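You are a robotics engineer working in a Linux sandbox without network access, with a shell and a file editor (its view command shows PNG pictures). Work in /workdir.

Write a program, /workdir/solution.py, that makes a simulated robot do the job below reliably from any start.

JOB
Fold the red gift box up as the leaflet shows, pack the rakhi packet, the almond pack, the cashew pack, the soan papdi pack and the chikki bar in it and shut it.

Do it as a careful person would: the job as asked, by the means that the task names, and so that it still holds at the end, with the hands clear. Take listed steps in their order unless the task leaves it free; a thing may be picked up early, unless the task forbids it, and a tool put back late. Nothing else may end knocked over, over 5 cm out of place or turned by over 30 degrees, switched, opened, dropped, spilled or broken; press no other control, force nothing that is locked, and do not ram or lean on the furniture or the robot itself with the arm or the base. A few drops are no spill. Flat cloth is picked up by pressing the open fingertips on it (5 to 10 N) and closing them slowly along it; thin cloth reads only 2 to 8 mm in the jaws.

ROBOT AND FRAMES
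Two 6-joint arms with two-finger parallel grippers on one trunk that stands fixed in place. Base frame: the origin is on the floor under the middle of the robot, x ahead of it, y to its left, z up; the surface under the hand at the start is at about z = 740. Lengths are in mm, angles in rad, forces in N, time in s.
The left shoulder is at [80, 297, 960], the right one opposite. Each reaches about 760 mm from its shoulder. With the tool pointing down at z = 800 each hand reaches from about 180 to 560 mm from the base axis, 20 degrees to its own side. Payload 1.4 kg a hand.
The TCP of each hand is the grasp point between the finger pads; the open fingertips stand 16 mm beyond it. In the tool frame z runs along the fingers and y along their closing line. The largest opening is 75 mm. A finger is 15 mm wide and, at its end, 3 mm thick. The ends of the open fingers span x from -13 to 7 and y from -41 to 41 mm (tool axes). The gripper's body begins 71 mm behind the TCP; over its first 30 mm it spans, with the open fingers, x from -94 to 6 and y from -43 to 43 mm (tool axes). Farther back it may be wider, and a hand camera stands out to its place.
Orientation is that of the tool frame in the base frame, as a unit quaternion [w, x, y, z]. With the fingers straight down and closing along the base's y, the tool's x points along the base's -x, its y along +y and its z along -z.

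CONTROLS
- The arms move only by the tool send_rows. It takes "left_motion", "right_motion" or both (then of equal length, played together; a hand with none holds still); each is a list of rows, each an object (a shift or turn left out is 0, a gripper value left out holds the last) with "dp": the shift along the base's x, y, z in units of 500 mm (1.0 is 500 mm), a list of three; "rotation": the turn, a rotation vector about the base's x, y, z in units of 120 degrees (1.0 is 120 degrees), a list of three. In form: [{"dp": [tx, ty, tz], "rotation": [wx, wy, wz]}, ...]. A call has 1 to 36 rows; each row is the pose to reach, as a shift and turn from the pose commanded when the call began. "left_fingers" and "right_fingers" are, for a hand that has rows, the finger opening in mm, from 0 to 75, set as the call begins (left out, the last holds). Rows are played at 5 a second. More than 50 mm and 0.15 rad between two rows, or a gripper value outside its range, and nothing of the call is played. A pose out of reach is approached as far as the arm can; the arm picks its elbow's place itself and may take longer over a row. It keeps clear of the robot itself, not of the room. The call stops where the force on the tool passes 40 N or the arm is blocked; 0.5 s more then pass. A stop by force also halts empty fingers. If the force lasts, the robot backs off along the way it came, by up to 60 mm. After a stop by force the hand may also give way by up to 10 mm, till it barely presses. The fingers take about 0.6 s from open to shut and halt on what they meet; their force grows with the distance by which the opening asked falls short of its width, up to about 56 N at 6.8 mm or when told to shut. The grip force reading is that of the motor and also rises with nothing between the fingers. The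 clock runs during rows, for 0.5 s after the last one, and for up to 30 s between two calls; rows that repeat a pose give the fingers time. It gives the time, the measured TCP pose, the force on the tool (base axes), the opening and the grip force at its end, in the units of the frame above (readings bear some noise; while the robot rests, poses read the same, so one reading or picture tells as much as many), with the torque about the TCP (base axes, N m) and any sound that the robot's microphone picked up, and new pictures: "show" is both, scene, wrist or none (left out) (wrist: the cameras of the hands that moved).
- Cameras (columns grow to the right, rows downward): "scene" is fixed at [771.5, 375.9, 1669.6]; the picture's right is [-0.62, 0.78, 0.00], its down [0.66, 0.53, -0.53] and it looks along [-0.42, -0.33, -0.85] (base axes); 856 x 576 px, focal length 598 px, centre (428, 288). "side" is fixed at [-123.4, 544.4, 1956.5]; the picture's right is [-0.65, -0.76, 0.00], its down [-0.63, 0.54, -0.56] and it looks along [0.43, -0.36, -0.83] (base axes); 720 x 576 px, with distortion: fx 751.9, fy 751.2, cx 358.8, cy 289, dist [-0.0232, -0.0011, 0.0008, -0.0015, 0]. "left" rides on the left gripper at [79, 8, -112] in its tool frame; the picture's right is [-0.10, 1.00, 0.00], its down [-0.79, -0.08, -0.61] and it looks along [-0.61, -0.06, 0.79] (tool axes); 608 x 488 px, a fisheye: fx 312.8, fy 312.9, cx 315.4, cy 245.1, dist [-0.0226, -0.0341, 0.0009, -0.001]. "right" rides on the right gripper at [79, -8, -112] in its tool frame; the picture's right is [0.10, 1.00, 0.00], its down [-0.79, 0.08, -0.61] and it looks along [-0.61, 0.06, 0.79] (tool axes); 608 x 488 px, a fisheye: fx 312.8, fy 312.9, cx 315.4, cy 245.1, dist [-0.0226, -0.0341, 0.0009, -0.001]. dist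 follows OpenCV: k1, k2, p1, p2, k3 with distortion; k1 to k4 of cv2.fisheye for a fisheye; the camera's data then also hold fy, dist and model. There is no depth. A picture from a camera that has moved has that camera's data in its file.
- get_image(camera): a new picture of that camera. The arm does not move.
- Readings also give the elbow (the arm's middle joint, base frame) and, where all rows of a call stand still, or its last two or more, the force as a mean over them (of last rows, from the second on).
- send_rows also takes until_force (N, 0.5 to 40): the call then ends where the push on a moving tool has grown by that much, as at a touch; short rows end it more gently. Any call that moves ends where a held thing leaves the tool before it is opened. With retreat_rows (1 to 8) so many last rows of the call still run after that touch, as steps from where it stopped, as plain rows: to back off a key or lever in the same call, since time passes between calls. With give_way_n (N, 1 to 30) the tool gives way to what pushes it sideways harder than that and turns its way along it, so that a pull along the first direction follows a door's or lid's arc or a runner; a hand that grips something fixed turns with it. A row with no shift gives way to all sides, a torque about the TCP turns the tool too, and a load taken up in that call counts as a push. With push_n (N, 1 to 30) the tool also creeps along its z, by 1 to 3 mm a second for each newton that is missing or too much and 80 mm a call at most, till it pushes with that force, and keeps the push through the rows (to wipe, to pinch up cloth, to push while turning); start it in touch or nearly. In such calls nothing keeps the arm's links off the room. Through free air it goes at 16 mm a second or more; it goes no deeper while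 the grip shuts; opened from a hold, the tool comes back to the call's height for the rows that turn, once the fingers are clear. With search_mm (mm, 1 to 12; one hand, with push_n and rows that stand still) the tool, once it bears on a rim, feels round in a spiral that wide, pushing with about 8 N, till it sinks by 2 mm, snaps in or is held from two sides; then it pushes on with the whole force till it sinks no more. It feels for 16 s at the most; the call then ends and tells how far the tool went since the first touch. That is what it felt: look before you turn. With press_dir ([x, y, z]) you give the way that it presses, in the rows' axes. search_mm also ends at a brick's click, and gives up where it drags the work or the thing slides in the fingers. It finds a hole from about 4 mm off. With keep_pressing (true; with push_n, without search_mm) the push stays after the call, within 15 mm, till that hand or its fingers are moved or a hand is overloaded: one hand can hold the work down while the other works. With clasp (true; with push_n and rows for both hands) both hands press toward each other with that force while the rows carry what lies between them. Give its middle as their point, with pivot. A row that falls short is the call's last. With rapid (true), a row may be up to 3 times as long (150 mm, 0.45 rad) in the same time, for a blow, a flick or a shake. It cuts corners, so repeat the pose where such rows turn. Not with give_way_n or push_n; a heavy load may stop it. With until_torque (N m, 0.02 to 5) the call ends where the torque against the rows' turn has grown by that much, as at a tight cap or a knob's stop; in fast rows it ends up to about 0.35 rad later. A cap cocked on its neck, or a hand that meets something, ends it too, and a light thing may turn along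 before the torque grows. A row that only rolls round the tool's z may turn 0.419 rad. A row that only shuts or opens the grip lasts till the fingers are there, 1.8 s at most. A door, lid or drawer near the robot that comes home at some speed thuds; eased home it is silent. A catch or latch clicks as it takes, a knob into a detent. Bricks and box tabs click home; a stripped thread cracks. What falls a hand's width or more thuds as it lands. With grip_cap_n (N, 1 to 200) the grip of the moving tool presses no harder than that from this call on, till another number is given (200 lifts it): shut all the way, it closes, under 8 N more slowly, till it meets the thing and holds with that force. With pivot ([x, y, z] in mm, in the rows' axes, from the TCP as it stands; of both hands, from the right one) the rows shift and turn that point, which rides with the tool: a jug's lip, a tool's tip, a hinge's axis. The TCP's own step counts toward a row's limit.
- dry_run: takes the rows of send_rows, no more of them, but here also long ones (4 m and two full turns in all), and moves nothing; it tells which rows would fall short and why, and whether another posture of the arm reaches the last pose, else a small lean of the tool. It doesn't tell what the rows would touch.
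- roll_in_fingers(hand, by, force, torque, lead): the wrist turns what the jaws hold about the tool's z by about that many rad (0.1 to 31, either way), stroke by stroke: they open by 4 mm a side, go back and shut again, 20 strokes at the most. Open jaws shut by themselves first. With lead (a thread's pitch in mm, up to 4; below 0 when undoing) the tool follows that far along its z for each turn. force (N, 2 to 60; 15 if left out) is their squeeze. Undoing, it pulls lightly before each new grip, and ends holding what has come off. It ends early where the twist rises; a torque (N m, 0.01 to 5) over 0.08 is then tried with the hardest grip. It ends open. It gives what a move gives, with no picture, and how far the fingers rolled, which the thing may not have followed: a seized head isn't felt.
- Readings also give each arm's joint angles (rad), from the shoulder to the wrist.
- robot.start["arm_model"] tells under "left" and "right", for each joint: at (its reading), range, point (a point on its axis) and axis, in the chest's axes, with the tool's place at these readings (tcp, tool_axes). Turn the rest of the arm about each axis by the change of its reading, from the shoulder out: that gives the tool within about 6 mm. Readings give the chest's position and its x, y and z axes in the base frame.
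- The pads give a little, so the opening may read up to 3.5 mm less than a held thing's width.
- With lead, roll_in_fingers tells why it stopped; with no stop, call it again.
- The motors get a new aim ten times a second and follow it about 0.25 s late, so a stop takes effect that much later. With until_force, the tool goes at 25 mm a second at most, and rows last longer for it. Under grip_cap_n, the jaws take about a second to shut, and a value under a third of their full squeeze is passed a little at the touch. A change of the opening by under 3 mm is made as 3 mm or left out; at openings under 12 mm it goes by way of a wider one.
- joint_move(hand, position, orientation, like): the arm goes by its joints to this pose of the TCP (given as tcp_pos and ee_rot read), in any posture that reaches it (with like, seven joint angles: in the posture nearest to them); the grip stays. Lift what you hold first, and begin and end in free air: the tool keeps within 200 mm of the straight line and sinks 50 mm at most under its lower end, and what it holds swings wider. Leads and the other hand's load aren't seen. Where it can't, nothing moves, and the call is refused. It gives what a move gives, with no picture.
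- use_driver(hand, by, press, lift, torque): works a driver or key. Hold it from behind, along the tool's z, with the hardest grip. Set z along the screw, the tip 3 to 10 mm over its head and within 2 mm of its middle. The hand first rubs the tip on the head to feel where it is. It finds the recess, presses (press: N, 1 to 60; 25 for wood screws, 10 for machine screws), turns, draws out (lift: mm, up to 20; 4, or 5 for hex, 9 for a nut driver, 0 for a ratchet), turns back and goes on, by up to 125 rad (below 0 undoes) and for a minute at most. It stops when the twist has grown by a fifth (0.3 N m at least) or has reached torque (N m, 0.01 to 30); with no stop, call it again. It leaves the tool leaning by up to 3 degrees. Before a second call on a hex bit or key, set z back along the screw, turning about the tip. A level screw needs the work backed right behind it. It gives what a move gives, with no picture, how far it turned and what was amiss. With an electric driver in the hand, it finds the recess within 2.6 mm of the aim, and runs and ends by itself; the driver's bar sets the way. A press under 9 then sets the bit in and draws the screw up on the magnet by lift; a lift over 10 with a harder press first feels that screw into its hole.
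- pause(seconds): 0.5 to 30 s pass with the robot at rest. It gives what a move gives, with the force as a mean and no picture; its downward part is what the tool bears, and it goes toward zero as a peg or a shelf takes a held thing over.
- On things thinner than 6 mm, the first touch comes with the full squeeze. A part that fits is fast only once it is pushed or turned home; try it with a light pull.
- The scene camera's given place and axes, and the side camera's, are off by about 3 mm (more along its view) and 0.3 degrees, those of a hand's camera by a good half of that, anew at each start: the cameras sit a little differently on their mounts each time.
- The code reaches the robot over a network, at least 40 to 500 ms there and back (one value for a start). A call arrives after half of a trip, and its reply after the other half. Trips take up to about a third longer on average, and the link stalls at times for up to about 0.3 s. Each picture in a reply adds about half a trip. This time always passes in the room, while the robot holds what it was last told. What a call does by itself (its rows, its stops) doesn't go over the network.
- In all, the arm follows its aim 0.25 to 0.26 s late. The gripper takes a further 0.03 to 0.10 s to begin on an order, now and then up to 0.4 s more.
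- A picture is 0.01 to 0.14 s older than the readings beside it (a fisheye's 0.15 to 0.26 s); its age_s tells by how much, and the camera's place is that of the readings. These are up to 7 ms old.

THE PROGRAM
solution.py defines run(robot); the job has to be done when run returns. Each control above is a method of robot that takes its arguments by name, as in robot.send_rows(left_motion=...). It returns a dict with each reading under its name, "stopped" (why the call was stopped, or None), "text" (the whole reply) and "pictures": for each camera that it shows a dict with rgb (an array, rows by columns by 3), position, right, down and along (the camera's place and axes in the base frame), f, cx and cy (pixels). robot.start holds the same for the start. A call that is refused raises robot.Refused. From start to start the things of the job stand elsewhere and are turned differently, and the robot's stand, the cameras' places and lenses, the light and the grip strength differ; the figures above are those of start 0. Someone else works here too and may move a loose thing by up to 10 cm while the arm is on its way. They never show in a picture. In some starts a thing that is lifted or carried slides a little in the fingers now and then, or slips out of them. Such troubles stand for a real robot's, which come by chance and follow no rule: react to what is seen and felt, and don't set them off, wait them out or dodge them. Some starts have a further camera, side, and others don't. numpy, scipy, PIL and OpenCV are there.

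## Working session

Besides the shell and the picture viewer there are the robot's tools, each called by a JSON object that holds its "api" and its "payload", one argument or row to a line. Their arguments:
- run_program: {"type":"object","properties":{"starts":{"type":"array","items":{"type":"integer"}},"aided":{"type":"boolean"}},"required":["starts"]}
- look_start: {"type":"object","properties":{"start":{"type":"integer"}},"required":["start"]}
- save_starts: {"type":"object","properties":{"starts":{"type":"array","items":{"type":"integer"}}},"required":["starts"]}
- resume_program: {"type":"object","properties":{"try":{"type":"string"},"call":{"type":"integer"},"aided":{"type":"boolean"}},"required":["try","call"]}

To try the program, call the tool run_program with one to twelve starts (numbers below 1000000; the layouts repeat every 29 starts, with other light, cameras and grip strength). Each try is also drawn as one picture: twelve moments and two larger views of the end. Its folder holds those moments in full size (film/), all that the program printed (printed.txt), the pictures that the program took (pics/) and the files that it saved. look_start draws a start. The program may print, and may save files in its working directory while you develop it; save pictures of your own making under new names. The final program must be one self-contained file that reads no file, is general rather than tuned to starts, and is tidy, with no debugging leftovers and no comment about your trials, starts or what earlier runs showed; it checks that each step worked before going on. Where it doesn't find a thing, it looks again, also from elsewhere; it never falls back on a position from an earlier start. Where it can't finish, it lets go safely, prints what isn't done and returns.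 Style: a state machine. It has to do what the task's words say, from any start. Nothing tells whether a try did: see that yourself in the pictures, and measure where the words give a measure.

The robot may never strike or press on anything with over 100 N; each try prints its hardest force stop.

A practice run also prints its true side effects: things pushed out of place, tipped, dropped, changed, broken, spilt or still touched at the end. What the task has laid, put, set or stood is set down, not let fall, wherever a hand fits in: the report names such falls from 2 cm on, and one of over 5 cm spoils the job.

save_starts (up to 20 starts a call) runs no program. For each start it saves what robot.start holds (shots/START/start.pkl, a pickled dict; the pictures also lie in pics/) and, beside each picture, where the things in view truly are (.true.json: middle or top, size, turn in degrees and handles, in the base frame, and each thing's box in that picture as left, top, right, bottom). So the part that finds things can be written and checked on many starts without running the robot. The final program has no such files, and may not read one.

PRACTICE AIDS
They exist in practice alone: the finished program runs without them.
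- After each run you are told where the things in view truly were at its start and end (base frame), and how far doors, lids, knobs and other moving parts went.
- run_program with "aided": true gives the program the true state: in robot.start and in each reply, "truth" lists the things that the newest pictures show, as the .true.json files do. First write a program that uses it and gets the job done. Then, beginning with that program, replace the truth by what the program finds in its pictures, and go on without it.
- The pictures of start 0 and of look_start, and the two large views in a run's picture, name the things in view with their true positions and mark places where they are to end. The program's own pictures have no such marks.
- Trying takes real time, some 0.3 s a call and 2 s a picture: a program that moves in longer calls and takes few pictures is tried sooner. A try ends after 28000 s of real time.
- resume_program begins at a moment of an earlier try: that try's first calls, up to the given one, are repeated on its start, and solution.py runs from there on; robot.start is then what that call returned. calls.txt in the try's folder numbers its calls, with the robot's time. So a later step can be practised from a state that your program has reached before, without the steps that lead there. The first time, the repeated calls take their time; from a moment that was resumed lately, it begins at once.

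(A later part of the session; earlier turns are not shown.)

```bash
cd /workdir/src; wc -l *.py; cat k_job.py
```

```text
   191 a_kin.py
    85 b_cam.py
   131 c_carton.py
   186 d_track.py
    18 digest.py
    18 dr.py
    43 dv.py
   387 e_arms.py
     6 ed.py
   158 f_plan.py
    24 fin.py
    15 fl.py
   236 g_steps.py
   277 h_fold.py
   228 i_pack.py
   281 j_see.py
   337 k_job.py
    21 map.py
    45 mock.py
     4 sh.py
    10 st.py
    22 t1.py
    14 t2.py
    15 t3.py
    31 t4.py
    21 t5.py
    22 t6.py
    15 t7.py
    14 t8.py
    21 t9.py
    40 x1.py
    11 x2.py
    11 x3.py
    70 x_dev.py
  3008 total
from j_see import *  #DEV
# ---------------------------------------------------------------- the job


class State(Enum):
    SURVEY = auto()
    CLEAR = auto()
    CENTRE = auto()
    SIDES = auto()
    EARS = auto()
    FRONT = auto()
    LOCK = auto()
    FLAPS = auto()
    BACK = auto()
    PACK = auto()
    SHUT = auto()
    WITHDRAW = auto()
    RELOCATE = auto()
    RECOVER = auto()
    END = auto()


# The stages of the work in their order: what each achieves, and the creases that it may bend.
STAGES = {
    State.SIDES: ("folding the sides up", family("side+") + family("side-")),
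    State.EARS: ("folding the ears in", family("side+") + family("side-")),
    State.FRONT: ("folding the front wall", family("front")),
    State.LOCK: ("locking the front wall", family("front")),
    State.FLAPS: ("folding the wings and the flap", ["wing+", "wing-", "flap"]),
    State.BACK: ("folding the back wall", LID),
    State.PACK: ("packing", []),
    State.SHUT: ("shutting the lid", ["back", "lid"]),
}
HOME_SHIFTS = list(product((0, -12, 12), (0, -25, 25, 55), (0, -3, 3)))  # x, y (mm) and heading (degrees)


class GiveUp(Exception):
    """A step has failed too often."""


class Job:
    """The state machine. Each pass through a stage does one step; CLEAR and CENTRE make room before every step."""

    def __init__(self, robot):
        self.rig = Rig(robot)
        self.tracker, self.finder = self.rig.tracker, Finder(self.rig)
        self.folder, self.packer = Folder(self.rig), Packer(self.rig, self.finder)
        self.stage, self.tries = State.SIDES, Counter()
        self.home_shift, self.reached, self.awkward = HOME_SHIFTS[0], np.eye(4), None

    def run(self, state=State.SURVEY):
        handlers = {State.SURVEY: self.survey, State.CLEAR: self.clear, State.CENTRE: self.centre,
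                    State.SIDES: self.sides, State.EARS: self.ears, State.FRONT: self.front, State.LOCK: self.lock,
                    State.FLAPS: self.flaps, State.BACK: self.back, State.PACK: self.pack, State.SHUT: self.shut,
                    State.RELOCATE: self.relocate, State.RECOVER: self.recover, State.WITHDRAW: self.withdraw}
        while state is not State.END:
            try:
                state = passing(self, state)  #DEV
                state = handlers[state]()
            except OutOfReach as trouble:
                log("OUT OF REACH", trouble)  #DEV
                self.awkward, state = trouble.step, State.RELOCATE
            except GiveUp as reason:
                log("GIVE UP", reason)  #DEV
                print("Giving up:", reason)
                state = State.WITHDRAW
            except Exception as trouble:  # whatever else spoils a step: Trouble, a refused call, a shape not foreseen
                log("TROUBLE", trouble, "" if isinstance(trouble, Trouble) else "CRASH " + __import__("traceback").format_exc())  #DEV
                print("Trouble:", trouble)
                state = State.RECOVER

    def attempt(self, what, limit):
        self.tries[what] += 1
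        if self.tries[what] > limit:
            raise GiveUp(f"could not {what}")

    def advance(self):
        self.stage = State(self.stage.value + 1)
        if self.stage is State.FLAPS:
            self.home_shift = HOME_SHIFTS[0]
        return self.stage if self.stage is State.WITHDRAW else State.CLEAR

    def angle(self, name):
        return deg(self.tracker.angles[name])

    def near_and_far(self, kind):
        """The two sides or wings, the one next to the robot first."""
        return [kind + sign for sign in ("+-" if self.tracker.box[0, 0] < 0 else "-+")]

    def inspect(self, *creases):
        """Checks the result of a step in the hand's last picture and those of the fixed cameras."""
        views = self.rig.views[-1:] + self.rig.snap()
        if not self.finder.check_folds(views, creases):
            raise Trouble("the carton does not look as expected")
        self.finder.check_packs(views)
        return State.CLEAR

    def home(self):
        """Where the hands can do the next step.

        For a near panel to be pried up, its crease lies on the table, and its edge either well on it or well beyond it.
        """
        edge, way = self.rig.table_edge, np.sign(-self.tracker.box[1, 1])
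        side, wing = self.near_and_far("side")[0], self.near_and_far("wing")[0]
        if self.angle(side) < 70 or (self.stage is State.FLAPS and not self.lifted(wing, wing)):
            x = max(400, edge + (174 if edge < 256 else 114))
        else:
            x = max(388, edge + 62)
        y, (dx, dy, turn) = 22 if self.stage.value < State.FLAPS.value else 50, self.home_shift
        return level_poses(np.array([x + dx, way * (y + dy), TABLE, np.pi * (way > 0) + way * rad(2 + turn)]))

    def at_home(self):
        """Whether the carton is close to its home, or has not strayed far since it was."""
        distance, turn = apart(self.tracker.box, self.home())
        leeway = 28 if np.allclose(self.reached, self.home()) else 7 + self.tries["slide the carton within reach"]
        return max(distance, 190 * turn) < leeway

    def keep_out(self, spare=0):
        """Boxes that cover the carton's way home, and the room that the fingers need round it there."""
        way = blend(self.home(), self.tracker.box, np.linspace(0, 1, 7), np.zeros(3))
        if self.at_home():
            way = way[-1:]
        return [(T, half + (14 if i else 24) + spare) for i, box in enumerate(way)
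                for T, half in panel_boxes(panel_frames(box, self.tracker.angles), NAMES)]

    def unpacked(self):
        return [name for name in SIZES if name not in self.rig.packs or self.rig.packs[name].seat is None]

    def look_everywhere(self):
        self.tries["look"] += 1
        return self.finder.look_around(LOOKOUTS[self.tries["look"] % 2 == 0])

    def survey(self):
        self.attempt("find the box", 3)
        views = self.rig.views[-4:] + self.look_everywhere()
        self.finder.find_carton(views)
        if agreement(views) < 0.66 or sum(view.found for view in views) < 200:
            return State.SURVEY
        self.rig.tracking = True
        self.finder.find_leaflet(views)
        self.finder.learn_white(views)
        self.finder.find_table(views)
        self.finder.find_packs(views, list(SIZES))
        return State.CLEAR

    def clear(self):
        """Finds the packs that have gone missing, and moves those aside that lie in the way."""
        missing = [name for name in SIZES if name not in self.rig.packs and self.tries["find " + name] < 4]
        if missing:
            self.tries.update("find " + name for name in missing)
            self.finder.find_packs(self.look_everywhere(), missing)
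            return State.CLEAR
        keep_out = self.keep_out()
        packs = [pack for pack in self.rig.loose_packs() if pack.gap(pack.pose, keep_out) < 0.01]
        if not packs:
            return State.CENTRE
        pack = min(packs, key=lambda pack: (self.tries[f"move the {pack.name} aside"], -abs(pack.pose[1, 3])))
        self.attempt(f"move the {pack.name} aside", 8)
        self.packer.put_aside(pack, self.keep_out(10))
        return State.CLEAR

    def centre(self):
        """Slides the carton to where the hands can work on it."""
        if self.at_home():
            self.reached, self.tries["slide the carton within reach"] = self.home(), 0
            return self.stage
        self.attempt("slide the carton within reach", 12)
        self.reached = np.eye(4)
        distance, turn = apart(self.tracker.box, self.home())
        walled = max(self.angle("side+"), self.angle("side-")) > 55
        for part in np.array([1, 0.6, 0.3]) / max(distance / 110, turn / rad(24), 1):
            target = blend(self.tracker.box, self.home(), np.array([part]), np.zeros(3))[0]
            try:
                (self.folder.drag if walled else self.folder.slide)(target)
                return self.inspect()
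            except OutOfReach:
                continue
        raise Trouble("the hands cannot get at the carton to slide it")

    def relocate(self):
        """Chooses a new home for the carton, where the hands can do the step that was out of their reach."""
        self.attempt("find a place to " + self.awkward.title, 5)
        before, scores = self.tracker.snapshot(), {}
        for self.home_shift in HOME_SHIFTS:
            self.tracker.restore(before)
            home = self.home()
            self.tracker.x[POSE] = *home[:2, 3], heading_of(home)
            pair = self.folder.choose(self.awkward)
            cost = norm(np.divide(self.home_shift, (60, 90, 15))) + self.tries[self.awkward.title, self.home_shift]
            scores[self.home_shift] = (pair[0].score if pair else -9) - cost
        self.tracker.restore(before)
        self.home_shift, self.reached = max(scores, key=scores.get), np.eye(4)
        self.tries[self.awkward.title, self.home_shift] += 1
        log("relocate", self.home_shift, round(scores[self.home_shift], 2))  #DEV
        return State.CLEAR

    def lifted(self, name, hinge):
        return self.folder.edge(name, hinge)[2] > 4.5

    def pry(self, name):
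        self.attempt(f"pry up the {name}", 7)
        self.folder.pry(name)
        self.rig.verify()
        return State.CLEAR

    def bend(self, name, hinge, last):
        """Pries a panel's edge off the table or, if it is clear of it, carries it round the hinge to that angle."""
        if not self.lifted(name, hinge):
            return self.pry(name)
        self.attempt(f"fold the {hinge}", 5)
        self.folder.fold(name, hinge, rad(last))
        return self.inspect(*family(hinge))

    def sides(self):
        sides, wing = self.near_and_far("side"), self.near_and_far("wing")[0]
        for name, hinge in ("inner", "front"), (wing, wing):  # later on, the hand has no room or no support for this
            if self.angle(sides[0]) < 70 and not self.lifted(name, hinge):
                return self.pry(name)
        for name in sides:
            if self.angle(name) < 70:
                return self.bend(name, name, 163)
        return self.advance()

    def ears(self):
        sides = self.near_and_far("side")[::-1]
        for side in sides:
            for name in family(side)[1:]:
                if self.angle(name) < 70:
                    self.attempt(f"fold the ear {name}", 4)
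                    self.folder.fold_ear(name)
                    return self.inspect(name)
        for side in sides:
            if abs(self.angle(side) - 90) > 2.5 + 3 * self.tries[f"straighten the {side}"]:
                self.attempt(f"straighten the {side}", 4)
                self.folder.straighten(side, rad(91))
                self.rig.verify()
                return State.CLEAR
        return self.advance()

    def tucked(self):
        return min(self.angle("front"), (self.angle("top") + self.angle("inner")) / 2) > 72

    def front(self):
        if self.tucked():
            return self.advance()
        if self.angle("front") < 20:
            return self.bend("inner", "front", 80)
        self.attempt("tuck in the front", 4)
        self.folder.tuck()
        return self.inspect("front", "top", "inner")

    def lock(self):
        if not self.tucked():
            self.stage, self.rig.clicks = State.FRONT, 0
            return State.CLEAR
        if self.rig.clicks >= 2:
            return self.advance()
        self.attempt("click the tabs home", 5)
        if self.tries["click the tabs home"] > 1:
            self.folder.straighten("front", np.pi / 2, push=14)
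        self.folder.click()
        return self.inspect("front", "top", "inner")

    def flaps(self):
        for name in self.near_and_far("wing"):
            if self.angle(name) < 80:
                return self.bend(name, name, 171)
        if self.angle("flap") < 66:  # creased any further, the flap would not bear on the front wall and hold the lid
            return self.bend("flap", "flap", 142 + 3 * self.tries["fold the flap"])
        return self.advance()

    def back(self):
        if self.angle("back") + self.angle("lid") > 8:
            self.folder.require(shut_step(self.tracker.angles))  # the carton is slid while it is still empty
            return self.advance()
        self.attempt("fold the back wall up", 4)
        self.folder.lift_lid()
        return self.inspect("back")

    def pack(self):
        for name in self.unpacked():
            if name in self.rig.packs and self.tries["pack " + name] < 8:
                self.tries["pack " + name] += 1
                pack = self.rig.packs[name]
                pair = self.packer.choose_carry(pack, "box", self.packer.berths(pack))
                if pair:
                    self.packer.carry(pack, *pair)
                else:
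                    self.packer.put_aside(pack, self.keep_out(10))
                return State.CLEAR
        return self.advance()

    def shut(self):
        if self.angle("back") + self.angle("lid") > 174:
            return self.advance()
        self.attempt("shut the lid", 5)
        if self.tries["shut the lid"] > 1:  # the flap may have been bent
            self.tracker.assume_fold("flap", self.tracker.angles["flap"] - rad(15), rad(16))
            self.look_everywhere()
        self.folder.shut()
        for arm in self.rig.arms:
            arm.park()
        self.rig.snap("left")
        return self.inspect(*["back", "lid", "flap"] * 2)

    def free_hands(self):
        """Lets go and withdraws both hands; one may have to make way before the other can."""
        for action in Arm.release, Arm.park:
            for arm in self.rig.arms * 2:
                with suppress(Exception):
                    action(arm)

    def recover(self):
        """Frees the hands, and finds the carton, its folds and the packs anew."""
        self.attempt("recover", 14)
        self.free_hands()
        if not self.rig.tracking:
            return State.SURVEY
        self.tracker.loosen(3, rad(2))
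        views = self.look_everywhere()
        if agreement(views) < 0.75:
            self.finder.find_carton(views)
        if not self.finder.check_folds(views, STAGES[self.stage][1] * 2):
            return State.RECOVER
        self.finder.find_packs(views, self.unpacked())
        return State.CLEAR

    def withdraw(self):
        self.free_hands()
        undone = [what for stage, (what, _) in STAGES.items() if stage.value >= self.stage.value and what != "packing"]
        undone += ["packing the " + name for name in self.unpacked()]
        print("Not done: " + ", ".join(undone) if undone else "The box is folded, packed and shut.")
        return State.END


#FIN def run(robot):
#FIN     Job(robot).run()
```

```bash
cd /workdir/src; cat i_pack.py
```

```text
from h_fold import *  #DEV
# ---------------------------------------------------------------- moving the packs

SIZES = {"rakhi packet": (110, 40, 17), "almond pack": (70, 50, 20), "cashew pack": (70, 50, 20),
         "soan papdi pack": (55, 55, 20), "chikki bar": (90, 40, 17)}
# Where each pack's middle goes in the box's frame, or how far off the middle of the pack that it goes on.
BERTHS = {"rakhi packet": (0, 46, None), "almond pack": (-41, -22, None), "cashew pack": (41, -22, None),
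          "soan papdi pack": (3, 2, "almond pack"), "chikki bar": (0, 0, "rakhi packet")}
HOLD = np.array([(-86, -58), (86, 76)])  # the part of the floor where the lid's wings and flap do not come down


class Pack:
    def __init__(self, name, pose):
        self.name, self.size, self.pose = name, np.array(SIZES[name], float), pose
        self.seat = None  # its pose in the box's frame, once it is packed

    @property
    def box(self):
        return self.pose, self.size / 2

    def turns(self):
        """The turns that leave the pack's shape as it is."""
        return frame(np.zeros(3), about(Z, rad(np.arange(0, 360, 90 if self.size[0] == self.size[1] else 180))))

    def gap(self, poses, boxes):
        """For each pose of the pack, the least gap to the boxes."""
        footprint = np.array(list(product(np.linspace(-0.5, 0.5, 7), np.linspace(-0.5, 0.5, 4), [0]))) * self.size
        return box_gap(place(poses[..., None, :, :], footprint), 0, boxes)

    def edges(self):
        """Points on the pack's upper and lower edges, and their outward normals."""
        rows = [(np.roll((s, along), axis), up, np.roll((s, 0), axis))
                for axis, s, up in product((0, 1), (1, -1), (1, -1))
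                for along in np.linspace(-0.85, 0.85, 7 if up > 0 else 4)]
        return np.array([(*p, up) for p, up, _ in rows]) * self.size / 2, np.array([(*n, 0.0) for _, _, n in rows])

    def filling(self, pose):
        """Balls (x, y, z, radius) that fill the pack in that pose."""
        inner = self.size / 2 - 8
        centres = place(pose, np.array(list(product(np.linspace(-1, 1, 5), (-1, 1), [0]))) * inner)
        return np.c_[centres, np.full(len(centres), 11)]


def pick_step(pack, play):
    ways = []
    for turn, tilt in product(pack.turns(), rad([0, -10, 10, -20, 20, -32, 32])):
        R = turn[:3, :3] @ DOWN @ about(Y, tilt)
        tip, grasp = lowest_corner(R), frame(np.zeros(3), R, (-2, 0, 8))
        grasp = shifted(grasp, Z * (3.5 - pack.size[2] / 2 - place(grasp, tip)[2]))
        ways.append(Way([shifted(grasp, Z * 40), grasp], tip, abs(tilt)))
    return Step("pick up the " + pack.name, pack.name, ways, min(pack.size[1] + play, 75), [pack.name])


def set_step(pack, pick, origin, spots):
    """Setting a pack, held as by that pick, down at one of the spots (pose, cost)."""
    ways = []
    for (spot, cost), turn in product(spots, pack.turns()):
        down = spot @ turn @ pick.poses[1]
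        rise = 72 - spot[2, 3] + pack.size[2] / 2 if origin == "box" else 35
        ways.append(Way([shifted(down, Z * rise), down], pick.tip, cost, spot=spot @ turn))
    return Step("set down the " + pack.name, origin, ways, pack.size[1] + 9, [pack.name])


def draw_step(pack, moves):
    """Pressing on a pack and sliding it by one of the moves (shift, cost)."""
    ways = []
    slants = [(10, 0), (25, 0), (38, 0), (46, 0), *product((44, 52, 60), (90, -90))]  # rolled, the hand reaches farther
    for heading, (tilt, roll), (move, cost), ahead in product(range(-80, 81, 16), slants, moves, (-10, -3, 6)):
        R = about(Z, rad(heading)) @ DOWN @ about(Y, -rad(tilt)) @ about(Z, rad(roll))
        tip = lowest_corner(R, -10 * np.clip(R[2, 1] / 0.15, -1, 1))
        top = pack.pose[:3, 3] + Z * pack.size[2] / 2 + ahead * unit(move)
        poses = frame([top + Z * 35, top, top + move, top + move + Z * 35], R, tip)
        ways.append(Way(np.linalg.inv(pack.pose) @ poses, tip, cost + R[2, 2] + ahead / 8))
    return Step("draw the " + pack.name + " nearer", pack.name, ways, 14, [pack.name], force=4)


class Packer(Planner):
    """The steps that move a pack."""

    def __init__(self, rig, finder):
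        super().__init__(rig)
        self.finder = finder

    def others(self, pack):
        return [other.box for other in self.rig.packs.values() if other is not pack]

    def berths(self, pack):
        """Free spots (pose, cost) for the pack in the box."""
        x, y, under = BERTHS[pack.name]
        middle = np.array([x, y, CARD + pack.size[2] / 2])
        if under in self.rig.packs and self.rig.packs[under].seat is not None:
            middle += self.rig.packs[under].seat[:3, 3] * (1, 1, 0) + Z * SIZES[under][2]
        elif under:
            middle[:2] = BERTHS[under][:2]
        offsets = np.array(list(product(range(-9, 10, 3), range(-9, 10, 3), [0])))
        spots = frame(middle + offsets)
        beyond = np.maximum(HOLD[0] - spots[:, :2, 3], spots[:, :2, 3] - HOLD[1]) + pack.size[:2] / 2
        gap = pack.gap(self.tracker.box @ spots, self.others(pack))
        costs = norm(offsets) / 25 + np.maximum(beyond + 3, 0).sum(1) / 6 + np.maximum(9 - gap, 0) / 5
        return [(spots[i], costs[i]) for i in np.argsort(costs)[:25] if gap[i] > 2 and beyond[i].max() <= 1]

    def remoteness(self, pack, points):
        """How awkward the points are for the hand on the pack's side of the carton."""
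        side = np.sign(pack.pose[1, 3] - self.tracker.box[1, 3] - 1e-3)
        return norm(points[:, :2] - (420, 380 * side)) / 300

    def stands(self, pack, keep_out):
        """Free spots (pose, cost) for the pack on the table, within easy reach."""
        grid = product(range(250, 660, 20), range(-650, 700, 20), [TABLE + pack.size[2] / 2], rad([0, 45, 90, 135]))
        spots = level_poses(np.array(list(grid)))
        spots = spots[self.remoteness(pack, spots[:, :3, 3]) < 1.1]
        beyond_edge = frame([self.rig.table_edge - 500, 0, TABLE]), np.array([500, 2000, 100])
        gap = pack.gap(spots, self.others(pack) + list(self.rig.furniture.values()))
        free = (gap > 14) & (pack.gap(spots, keep_out) > 2) & (pack.gap(spots, [beyond_edge]) > 15)
        costs = norm(spots[:, :3, 3] - pack.pose[:3, 3]) / 400 + self.remoteness(pack, spots[:, :3, 3])
        costs += np.maximum(36 - gap, 0) / 15 + abs(spots[:, 1, 0]) / 4 + np.maximum(320 - spots[:, 0, 3], 0) / 30
        return [(spots[i], costs[i]) for i in np.argsort(costs) if free[i]][:60]

    def draws(self, pack, stands):
        """Free ways (shift, cost) along which the pack can slide, best to where it can be picked up."""
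        moves = np.array([length * about(Z, a)[0] for length in (50, 85, 120) for a in rad(np.arange(0, 360, 20))])
        poses = shifted(pack.pose, moves[:, None] * np.linspace(0.25, 1, 6)[:, None])
        gaps = pack.gap(poses, self.rig.solids([pack.name]) + panel_boxes(self.tracker.frames(), NAMES[1:]))
        ends = poses[:, -1, :3, 3]
        costs = 4 * self.remoteness(pack, ends) + np.maximum(25 - gaps[:, -1], 0) / 10
        free = (gaps.min(1) > 9) & (ends[:, 0] > self.rig.table_edge + 60)
        start, draws = pack.pose, []
        for i in [i for i in np.argsort(costs) if free[i]][:14]:
            pack.pose = poses[i, -1]
            draws.append((moves[i], costs[i] + 3 * (self.choose_carry(pack, "room", stands[::3]) is None)))
        pack.pose = start
        return draws

    def choose_carry(self, pack, origin, spots):
        """The best plans of one arm for picking the pack up and setting it down; or None."""
        for play in (24, 11) if spots else ():
            pairs = [(pick, plan) for arm in self.arms for pick in self.rank(pick_step(pack, play), arm)[:10]
                     for plan in self.rank(set_step(pack, pick, origin, spots), arm)[:1]]
            if pairs:
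                return max(pairs, key=lambda pair: pair[0].score + pair[1].score)
        return None

    def reach_for(self, pack, plan):
        """Goes over the pack and has a close look; tells whether it still lies as the plan takes it to."""
        arm, planned = plan.arm, pack.pose
        arm.other.park()
        arm.travel(plan.hover(), plan.opening, rest=1, look=True)
        close_look = self.rig.views[-1:]
        self.rig.verify()
        if not self.finder.confirm(pack, close_look):
            raise Trouble(f"the {pack.name} is not where it was")
        pack.pose = min(pack.pose @ pack.turns(), key=lambda pose: apart(pose, planned)[1])
        note("seen", pack.name, arm, plan.tip)  #DEV
        if (np.array(apart(pack.pose, planned)) > (9, 0.14)).any():
            return False
        arm.glide(plan.hover(), tip=plan.tip)
        arm.settle()
        return True

    def check_grip(self, arm, pack):
        if abs(arm.opening - pack.size[1]) > 7 or arm.squeeze < 3:
            raise Trouble(f"the {pack.name} is not in the fingers")

    def carry(self, pack, pick, plan):
        """Picks the pack up and sets it down as planned, unless it has been moved."""
        arm = pick.arm
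        note(pick.step.title, "", pick); note(plan.step.title, "", plan)  #DEV
        if not self.reach_for(pack, pick):
            return
        arm.glide(pick.at(pick.poses[1]), tip=pick.tip, step=12, rest=0)
        arm.stay(5, fingers=0, cap=15)
        note("grip", pack.name, arm, pick.tip)  #DEV
        self.check_grip(arm, pack)
        pack.seat, arm.held, arm.grasp = None, pack, np.linalg.inv(pick.poses[1])
        arm.rise(40)
        self.check_grip(arm, pack)
        arm.travel(plan.hover())
        arm.approach(plan.hover(), plan.tip)
        self.check_grip(arm, pack)
        held(self, arm, pack)  #DEV
        down = plan.at(plan.poses[1])
        arm.glide(shifted(down, Z * 22), tip=plan.tip, step=14)
        arm.settle(1.5)
        arm.glide([down, down], [NO_FORCE, -Z * 2], plan.tip, step=8)
        note("down", "box", arm, plan.tip)  #DEV
        self.check_grip(arm, pack)
        arm.held, pack.pose = None, plan.at(plan.spot)
        arm.stay(2, fingers=plan.opening)
        arm.glide(plan.hover(), tip=plan.tip, step=18, look=True)
        self.finder.confirm(pack, self.rig.views[-1:])
        seat = np.linalg.inv(self.tracker.box) @ pack.pose
        corners = place(seat, pack.edges()[0])[:, :2]
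        inside = ((corners > HOLD[0] - 7) & (corners < HOLD[1] + 7)).all()
        if pack.name in self.rig.packs and plan.step.origin == "box" and inside:
            pack.seat = seat
        placed(self, pack, plan)  #DEV

    def draw(self, pack, keep_out):
        """Slides a pack that the fingers cannot take where it lies."""
        moves = self.draws(pack, self.stands(pack, keep_out))
        pair = moves and self.choose(draw_step(pack, moves))
        if not pair:
            raise Trouble(f"the {pack.name} is out of reach")
        plan = pair[0]
        note(plan.step.title, "", plan)  #DEV
        if self.reach_for(pack, plan):
            arm, (down, end) = plan.arm, plan.at(plan.poses[1:3])
            move = end[:3, 3] - down[:3, 3]
            push = 0.45 * unit(move) - Z
            strain = load_offset(arm.hand, self.tracker.joints(arm.hand, down)[0], push, plan.tip)[1]
            push *= min(6, 0.6 / strain)  # an arm that gives way any further counts as blocked
            arm.glide([shifted(down, Z * 10), down, down], [NO_FORCE, NO_FORCE, Z * push[2]], plan.tip, 12, rest=0)
            arm.glide(end, push, plan.tip, step=10)
            note("drawn", pack.name, plan.arm, plan.tip)  #DEV
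            pack.pose = shifted(pack.pose, move)
            self.let_go(plan, rest=1, look=True)
            self.finder.find_packs(self.rig.views[-1:] + self.rig.snap(), [pack.name])

    def put_aside(self, pack, keep_out):
        """Brings the pack to a free spot on the table, or else a neighbour that leaves the fingers no room."""
        crowd = [other for other in self.rig.loose_packs() if pack.gap(pack.pose, [other.box]) < 25]
        for mover in sorted(crowd, key=lambda other: other is not pack):
            pair = self.choose_carry(mover, "room", self.stands(mover, keep_out + [pack.box] * (mover is not pack)))
            if pair:
                return self.carry(mover, *pair)
        return self.draw(pack, keep_out)
```

```bash
cd /workdir/src; cat e_arms.py
```

```text
from d_track import *  #DEV
# ---------------------------------------------------------------- moving the arms

NO_FORCE = np.zeros(3)
SHELF = frame([40, 0, 860]), np.array([140, 415, 36])
TRUNK = frame([0, 0, 1200]), np.array([90, 150, 330])
# Shifts (ahead, outward, up) from a way's ends to places where it may make a stop.
DETOURS = np.array([(x, y, z) for z in (60, 130) for x, y in
                    ((0, 0), (-70, 0), (70, 0), (0, 100), (-60, 200), (60, 100), (0, -70), (-60, -120))])


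class Trouble(Exception):
    """A step could not be done as planned."""


class Stopped(Trouble):
    """The robot has cut a move short."""


def load_offset(hand, q, force, tip):
    """How far the soft joints must be told beyond q for the tool point to push with that force; and its share of
    the most that the arm may trail its command."""
    T, points, axes = chain(hand, q)
    levers = np.cross(axes, place(T, tip)[..., None, :] - points)
    offset = apply(levers, force) / STIFFNESS
    return offset, np.maximum(norm(apply(flip(levers), offset)) / 130, norm(apply(flip(axes), offset)) / 0.41)


class Arm:
    """One arm, moved in true poses: its errors, friction and softness are made up for."""

    def __init__(self, rig, hand):
        self.rig, self.hand, self.tracker = rig, hand, rig.tracker
        self.reset()
        self.in_step, self.held, self.grasp = True, None, None

    def reset(self, sent=None):
        """Takes that pose or the measured one for the commanded one, till the next rest in free air tells better."""
        self.in_step = False
        self.sent = read_pose(self.hand, self.rig.reply) if sent is None else sent
        self.aim = self.wish = self.q
        self.push, self.tip, self.lag, self.trim = NO_FORCE, TIP, np.zeros(6), np.zeros(6)

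    @property
    def q(self):
        return solve_joints(self.hand, read_pose(self.hand, self.rig.reply))[0]

    @property
    def pose(self):
        return self.tracker.true_pose(self.hand, self.q)

    @property
    def goal(self):
        return self.tracker.true_pose(self.hand, self.aim)

    @property
    def opening(self):
        return self.rig.reply[self.hand + "_gripper_width"]

    @property
    def squeeze(self):
        return self.rig.reply[self.hand + "_finger_force"]

    @property
    def force(self):
        return np.array(self.rig.reply[self.hand + "_contact_force"])

    @property
    def other(self):
        return self.rig.arms[1 - HANDS.index(self.hand)]

    def balls(self, poses=None, opening=None):
        q = solve_joints(self.hand, self.pose if poses is None else poses)[0]
        burden = self.held.filling(self.grasp) if self.held else ()
        return balls(self.hand, q, self.opening if opening is None else opening, burden)

    def rows(self, q, forces, tip):
        """The poses to tell the arm for a path of joint readings, with a push at the tool point."""
        rows, last = [], self.sent
        offset, strain = load_offset(self.hand, q, forces, tip)
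        for wish in q + self.trim + offset / np.maximum(strain, 1)[:, None]:
            self.lag = np.clip(self.lag + (wish - self.wish) / 0.002, -1, 1)
            self.wish = wish
            T = chain(self.hand, np.clip(wish + self.lag * FRICTION_LAG, LOW, HIGH))[0]
            count = int(np.max(np.divide(apart(last, T), (49, 0.147)))) + 1
            rows += list(blend(last, T, np.arange(1, count + 1) / count, np.zeros(3)))
            last = T
        self.aim, self.push, self.tip = q[-1], np.broadcast_to(forces, (len(q), 3))[-1], tip
        return rows

    def drive(self, q, forces, tip, rest=1, fingers=None, cap=200, look=False):
        grip = {} if fingers is None else {self.hand + "_fingers": float(np.clip(fingers, 0, 75)), "grip_cap_n": cap}
        self.rig.play({self: self.rows(q, forces, tip)}, rest, look, **grip)

    def glide(self, poses, forces=NO_FORCE, tip=TIP, step=30, turn=0.12, **how):
        """Moves through true poses, the tool point going straight from one to the next."""
        poses = np.reshape(poses, (-1, 4, 4))
        path, pushes, A, a = [], [], self.goal, self.push
        for B, b in zip(poses, np.broadcast_to(forces, (len(poses), 3))):
            force_step = 3 if norm(b) > norm(a) else 6
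            shift = norm(place(B, tip) - place(A, tip))
            count = int(max(shift / step, apart(A, B)[1] / turn, norm(b - a) / force_step)) + 1
            t = np.arange(1, count + 1) / count
            path.append(blend(A, B, t, tip))
            pushes.append(a + t[:, None] * (b - a))
            A, a = B, b
        self.drive(self.tracker.joints(self.hand, np.concatenate(path))[0], np.concatenate(pushes), tip, **how)

    def stay(self, rest=1, **how):
        self.drive(self.aim[None], self.push, self.tip, rest, **how)

    def settle(self, within=2.0, tries=2):
        """Takes out what the arm, in free air, has come to rest off its goal."""
        for _ in range(tries):
            log("   settle", self.hand, place(self.pose, self.tip) - place(self.goal, self.tip), deg(self.q - self.aim))  #DEV
            if norm(place(self.pose, self.tip) - place(self.goal, self.tip)) < within:
                return
            miss = self.aim - self.q
            self.trim = self.trim + np.clip(miss, -0.02, 0.02) * (abs(miss) > 0.0025)
            self.stay(0)

    def approach(self, pose, tip=TIP):
        """Takes a close look from a pose just clear of the work, and comes to rest there exactly."""
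        self.glide(pose, tip=tip, step=20, look=True)
        self.rig.verify()
        self.settle()

    def rise(self, by=70, **how):
        self.glide(shifted(self.goal, Z * by), rest=int("look" in how), **how)

    def room(self, poses, opening, boxes=None, tips=True, table=TABLE):
        """For each pose, the least gap (mm) between this arm and the table or the boxes."""
        centres, radii = self.balls(poses, opening)
        gap = (centres[..., TIP_BALLS:, 2] - radii[TIP_BALLS:]).min(-1) - table + 4
        if not tips:
            centres, radii = centres[..., TIP_BALLS:, :], radii[TIP_BALLS:]
        return np.minimum(gap, box_gap(centres, radii, self.rig.solids() if boxes is None else boxes))

    def gap_to(self, poses, opening, others):
        """For each pose, the least gap between this arm and the given balls."""
        (centres, radii), (far, far_radii) = self.balls(poses, opening), others
        far_radii = np.broadcast_to(far_radii, far.shape[:-1]).ravel()
        gaps = (cdist(centres.reshape(-1, 3), far.reshape(-1, 3)) - far_radii).min(1)
        return (gaps.reshape(centres.shape[:-1]) - radii).min(-1)

    def parking(self):
        side = SIDE[self.hand]
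        return frame([310, 310 * side, 930], DOWN)

    def route(self, target, opening, start=None, others=None):
        """Joint postures that lead to the target without touching anything, or None."""
        start = self.goal if start is None else start
        others = others or self.other.balls()

        def gaps(q):
            T = self.tracker.true_pose(self.hand, q)
            low = T[:, 2, 3] - TABLE - 20
            return np.minimum.reduce([self.room(T, opening), self.gap_to(T, opening, others) - 10, low])

        ends = np.array([start, target])
        stops = [ends, self.parking()[None]] + [shifted(ends, by * (1, SIDE[self.hand], 1)) for by in DETOURS]
        nodes, margins = self.tracker.joints(self.hand, np.concatenate(stops))
        room = gaps(nodes)
        usable = [i for i in range(1, len(nodes)) if i == 1 or (margins[i] > 0.03 and room[i] > 12)]
        queue, reached = [(0.0, 0.0, [0])], set()
        while queue:
            _, spent, path = heapq.heappop(queue)
            i = path[-1]
            if i in reached:
                continue
            if len(path) > 1:
                a, b = nodes[path[-2]], nodes[i]
                t = np.linspace(0, 1, int(abs(b - a).max() / 0.05) + 3)
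                needed = np.minimum(12, np.minimum(room[path[-2]] - 2 + 60 * t, room[i] - 2 + 60 * (1 - t)))
                if (gaps(a + (b - a) * t[:, None]) < needed).any():
                    continue
            if i == 1:
                return nodes[path]
            reached.add(i)
            for j in usable:
                cost = spent + norm(nodes[j] - nodes[i]) + 0.2
                heapq.heappush(queue, (cost + norm(nodes[1] - nodes[j]), cost, path + [j]))
        return None

    def follow(self, nodes, **how):
        """Runs through joint postures at the pace that the rows allow."""
        path = []
        for a, b in zip(nodes, nodes[1:]):
            T = chain(self.hand, np.linspace(a, b, 9))[0]
            count = int(8 * max(np.max(np.divide(apart(A, B), (40, 0.135))) for A, B in zip(T, T[1:]))) + 1
            path.append(np.linspace(a, b, count + 1)[1:])
        self.trim = np.zeros(6)
        self.drive(np.concatenate(path), NO_FORCE, TIP, **how)
        if apart(self.sent, read_pose(self.hand, self.rig.reply))[0] > 9: log("TRAIL", self.hand, read_pose(self.hand, self.rig.reply)[:3, 3] - self.sent[:3, 3], self.tracker.joints(self.hand, self.goal)[1])  #DEV
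        self.in_step &= apart(self.sent, read_pose(self.hand, self.rig.reply))[0] < 17

    def regain(self):
        """After a stop or a row that fell short: lifts the hand clear and learns where it is commanded to be."""
        for _ in range(4):
            if self.in_step:
                return
            if self.room(self.pose, self.opening) < 8 or self.pose[2, 3] < TABLE + 35 or norm(self.force) > 9:
                self.rise(30)
                continue
            self.stay(2)
            wanted, got = chain(self.hand, self.aim)[0], read_pose(self.hand, self.rig.reply)
            log("resync", self.hand, got[:3, 3] - wanted[:3, 3])  #DEV
            self.sent = frame(self.sent[:3, 3] + got[:3, 3] - wanted[:3, 3],
                              self.sent[:3, :3] @ wanted[:3, :3].T @ got[:3, :3])
            self.aim, self.in_step = self.q, True
            self.wish = self.aim + self.trim

    def release(self):
        """Stops pushing, sets down or lets go what the fingers hold, and lifts the hand clear."""
        if self.held and self.squeeze > 3 and self.opening > self.held.size[1] - 7:
            drop = np.linspace(0, self.held.pose[2, 3] - self.held.size[2] / 2 - TABLE + 8, 20)
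            with suppress(Stopped):
                self.rig.play({self: list(shifted(self.sent, -Z * drop[:, None]))}, until_force=5)
            self.reset()
        width, self.held = self.opening + 12 * (self.squeeze > 2.5 and self.opening > 1), None
        with suppress(Stopped):
            self.glide(self.pose if self.push.any() else self.goal, rest=2, fingers=width)
        if self.goal[2, 3] < TABLE + 110:
            self.glide(shifted(self.goal, Z * (TABLE + 120 - self.goal[2, 3])), step=15)

    def travel(self, target, opening=None, **how):
        """Goes to a pose in free air, sending the other arm away if it is in the way."""
        self.regain()
        width = self.opening if opening is None else max(opening, self.opening)
        nodes = self.route(target, width) if self.gap_to(target, width, self.other.balls()) > 25 else None
        if nodes is None and not self.other.push.any():
            self.other.park()
            nodes = self.route(target, width)
        if nodes is None:
            raise Trouble(f"no free way for the {self.hand} arm")
        self.follow(nodes, **{"rest": 0, "fingers": opening, **how})
        if not self.in_step:
            self.regain()
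            self.glide(target, **how)

    def park(self):
        self.regain()
        if apart(self.goal, self.parking())[0] > 30:
            nodes = self.route(self.parking(), self.opening)
            if nodes is None:
                raise Trouble(f"the {self.hand} arm cannot withdraw")
            self.follow(nodes, rest=0)




def agreement(views):
    """The share of the carton's edges that the views show where they are expected."""
    return (sum(view.found for view in views) + 4) / (sum(view.expected for view in views) + 4)


class Rig:
    """The robot, what it knows of the scene, and the calls between the two."""

    def __init__(self, robot):
        self.robot, self.reply = robot, robot.start
        self.tracker, self.tracking = Tracker(), False
        self.arms = [Arm(self, hand) for hand in HANDS]
        self.packs, self.furniture, self.table_edge = {}, {"shelf": SHELF, "trunk": TRUNK}, None
        self.fixed_cameras = ["scene"] + ["side"] * ("side" in robot.start["pictures"])
        self.views = [self.view(name, picture) for name, picture in robot.start["pictures"].items()]
        self.clicks = 0

    def call(self, control, **order):
        reply = control(**order)
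        self.reply = {**self.reply, **reply}
        self.clicks += reply.get("text", "").count("click")
        record(self, order, reply)  #DEV
        for arm in self.arms:
            if arm.held:
                arm.held.pose = arm.pose @ arm.grasp
        for name, picture in (reply.get("pictures") or {}).items():
            self.views = self.views[-11:] + [self.view(name, picture)]
            if self.tracking:
                self.see(self.views[-1])
        return reply

    def play(self, paths, rest=1, look=False, **order):
        """Plays each arm's rows together, and rests."""
        count = max(len(rows) for rows in paths.values()) + rest
        for first in range(0, count, 36):
            parts = {}
            for arm, rows in paths.items():
                part = np.array(rows + rows[-1:] * (count - len(rows)))[first:first + 36]
                shifts = (part[:, :3, 3] - arm.sent[:3, 3]) / 500
                turns = rotvec(part[:, :3, :3] @ arm.sent[:3, :3].T) / rad(120)
                motion = [{"dp": shift.tolist(), "rotation": turn.tolist()} for shift, turn in zip(shifts, turns)]
                order[arm.hand + "_motion"] = motion
                parts[arm], arm.sent = [arm.sent, *part], part[-1]
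            if look and first + 36 >= count:
                order["show"] = "wrist"
            reply, order = self.call(self.robot.send_rows, **order), {}
            if "out of reach" in reply["text"] or reply["stopped"]: log("STOP", reply["stopped"], [l[:200] for l in reply["text"].split("\n") if "reach" in l]); log("  trail", [np.round(apart(arm.sent, read_pose(arm.hand, reply)), 2).tolist() for arm in paths])  #DEV
            if reply["stopped"]:
                for arm in self.arms:
                    arm.reset()
                raise Stopped(reply["stopped"])
            short = re.search(r"out of reach.*?row (\d+).*?short by ([\d.]+) mm", reply["text"])
            if short:
                return self.fall_short(paths, parts, int(short[1]), float(short[2]))

    def fall_short(self, paths, parts, row, miss):
        """A call has ended that many mm short of a row that is out of reach; only a small miss is put up with."""
        for arm, part in parts.items():
            share = 1 - min(miss / max(apart(*part[row - 1:row + 1])[0], 1), 1)
            arm.sent, arm.in_step = blend(*part[row - 1:row + 1], np.array([share]), np.zeros(3))[0], False
        if any(apart(arm.sent, rows[-1])[0] > (30 if arm.push.any() else 8) for arm, rows in paths.items()):
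            for arm in paths:
                arm.reset(arm.sent)
            raise Stopped("a pose is out of the arm's reach")

    def view(self, name, picture):
        view = View(name, picture)
        view.postures = {arm.hand: (arm.q, arm.opening) for arm in self.arms}
        view.q = view.postures[name][0] if name in HANDS else None
        self.tracker.aim(view)
        return view

    def see(self, view):
        """Lets a picture correct what is known, unless it does not show the carton about as expected."""
        before, fits = self.tracker.snapshot(), []
        for slip in (0, 9):
            self.tracker.loosen(slip, 0)
            view.found, view.expected = self.tracker.see(view, self.hidden)
            fits.append((agreement([view]) - slip / 70, view.found, view.expected, self.tracker.snapshot()))
            self.tracker.restore(before)
            if agreement([view]) > 0.7:
                break
        share, view.found, view.expected, after = max(fits, key=lambda fit: fit[0])
        self.tracker.restore(after if share > 0.55 and view.expected else before)
        self.tracker.aim(view)
        for pack in self.packs.values():
            if pack.seat is not None:
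                pack.pose = self.tracker.box @ pack.seat
        seen(self, view)  #DEV

    def snap(self, *hands):
        """New pictures from the fixed cameras and from these hands."""
        names = [*self.fixed_cameras, *hands]
        for name in names:
            self.call(self.robot.get_image, camera=name)
        return self.views[-len(names):]

    def verify(self):
        """Makes sure that the carton lies as it is thought to, by the newest picture and if need be by more."""
        newest = self.views[-1:]
        if agreement(newest) < 0.68 and agreement(newest + self.snap()) < 0.66:
            raise Trouble("the carton does not lie as expected")

    def hidden(self, view, points, skip=()):
        """Which points the view cannot show for the arms, the furniture or the packs."""
        rows = []
        for hand, (q, opening) in view.postures.items():
            tool = view.tool if hand == view.name else self.tracker.true_pose(hand, q)
            centres, radii = balls(hand, solve_joints(hand, tool)[0], opening)
            keep = norm(centres - view.eye) > radii + 12
            rows.append(np.c_[centres, radii + (4 if hand == view.name else 8)][keep])
        boxes = self.solids(NAMES + ["trunk", "wall", *skip])
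        boxes += [arm.held.box for arm in self.arms if arm.held and arm.held.name not in skip]
        rows, flat = np.vstack(rows), points.reshape(-1, 3)
        hidden = ~view.shows(view.project(flat), 2)
        hidden[~hidden] = view.behind(flat[~hidden], rows[:, :3], rows[:, 3], [(T, half + 4) for T, half in boxes])
        return hidden.reshape(points.shape[:-1])

    def loose_packs(self):
        return [pack for pack in self.packs.values() if pack.seat is None]

    def solids(self, skip=()):
        """Boxes (pose, half size) that the arms must not touch."""
        held = [arm.held for arm in self.arms]
        boxes = [pack.box for name, pack in self.packs.items() if name not in skip and pack not in held]
        panels = panel_boxes(self.tracker.frames(), [name for name in NAMES if name not in skip])
        boxes += [(T, half) for T, half in panels if T[2, 3] + abs(T[2, :3]) @ half > TABLE + 9]
        return boxes + [box for name, box in self.furniture.items() if name not in skip]

    def origin(self, name):
        """The frame of a crease, of a pack, of the box or of the room."""
        if name in FOLDS:
            return self.tracker.frames()[PANELS[name].parent] @ PANELS[name].crease
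        return self.tracker.box if name == "box" else np.eye(4) if name == "room" else self.packs[name].pose
```

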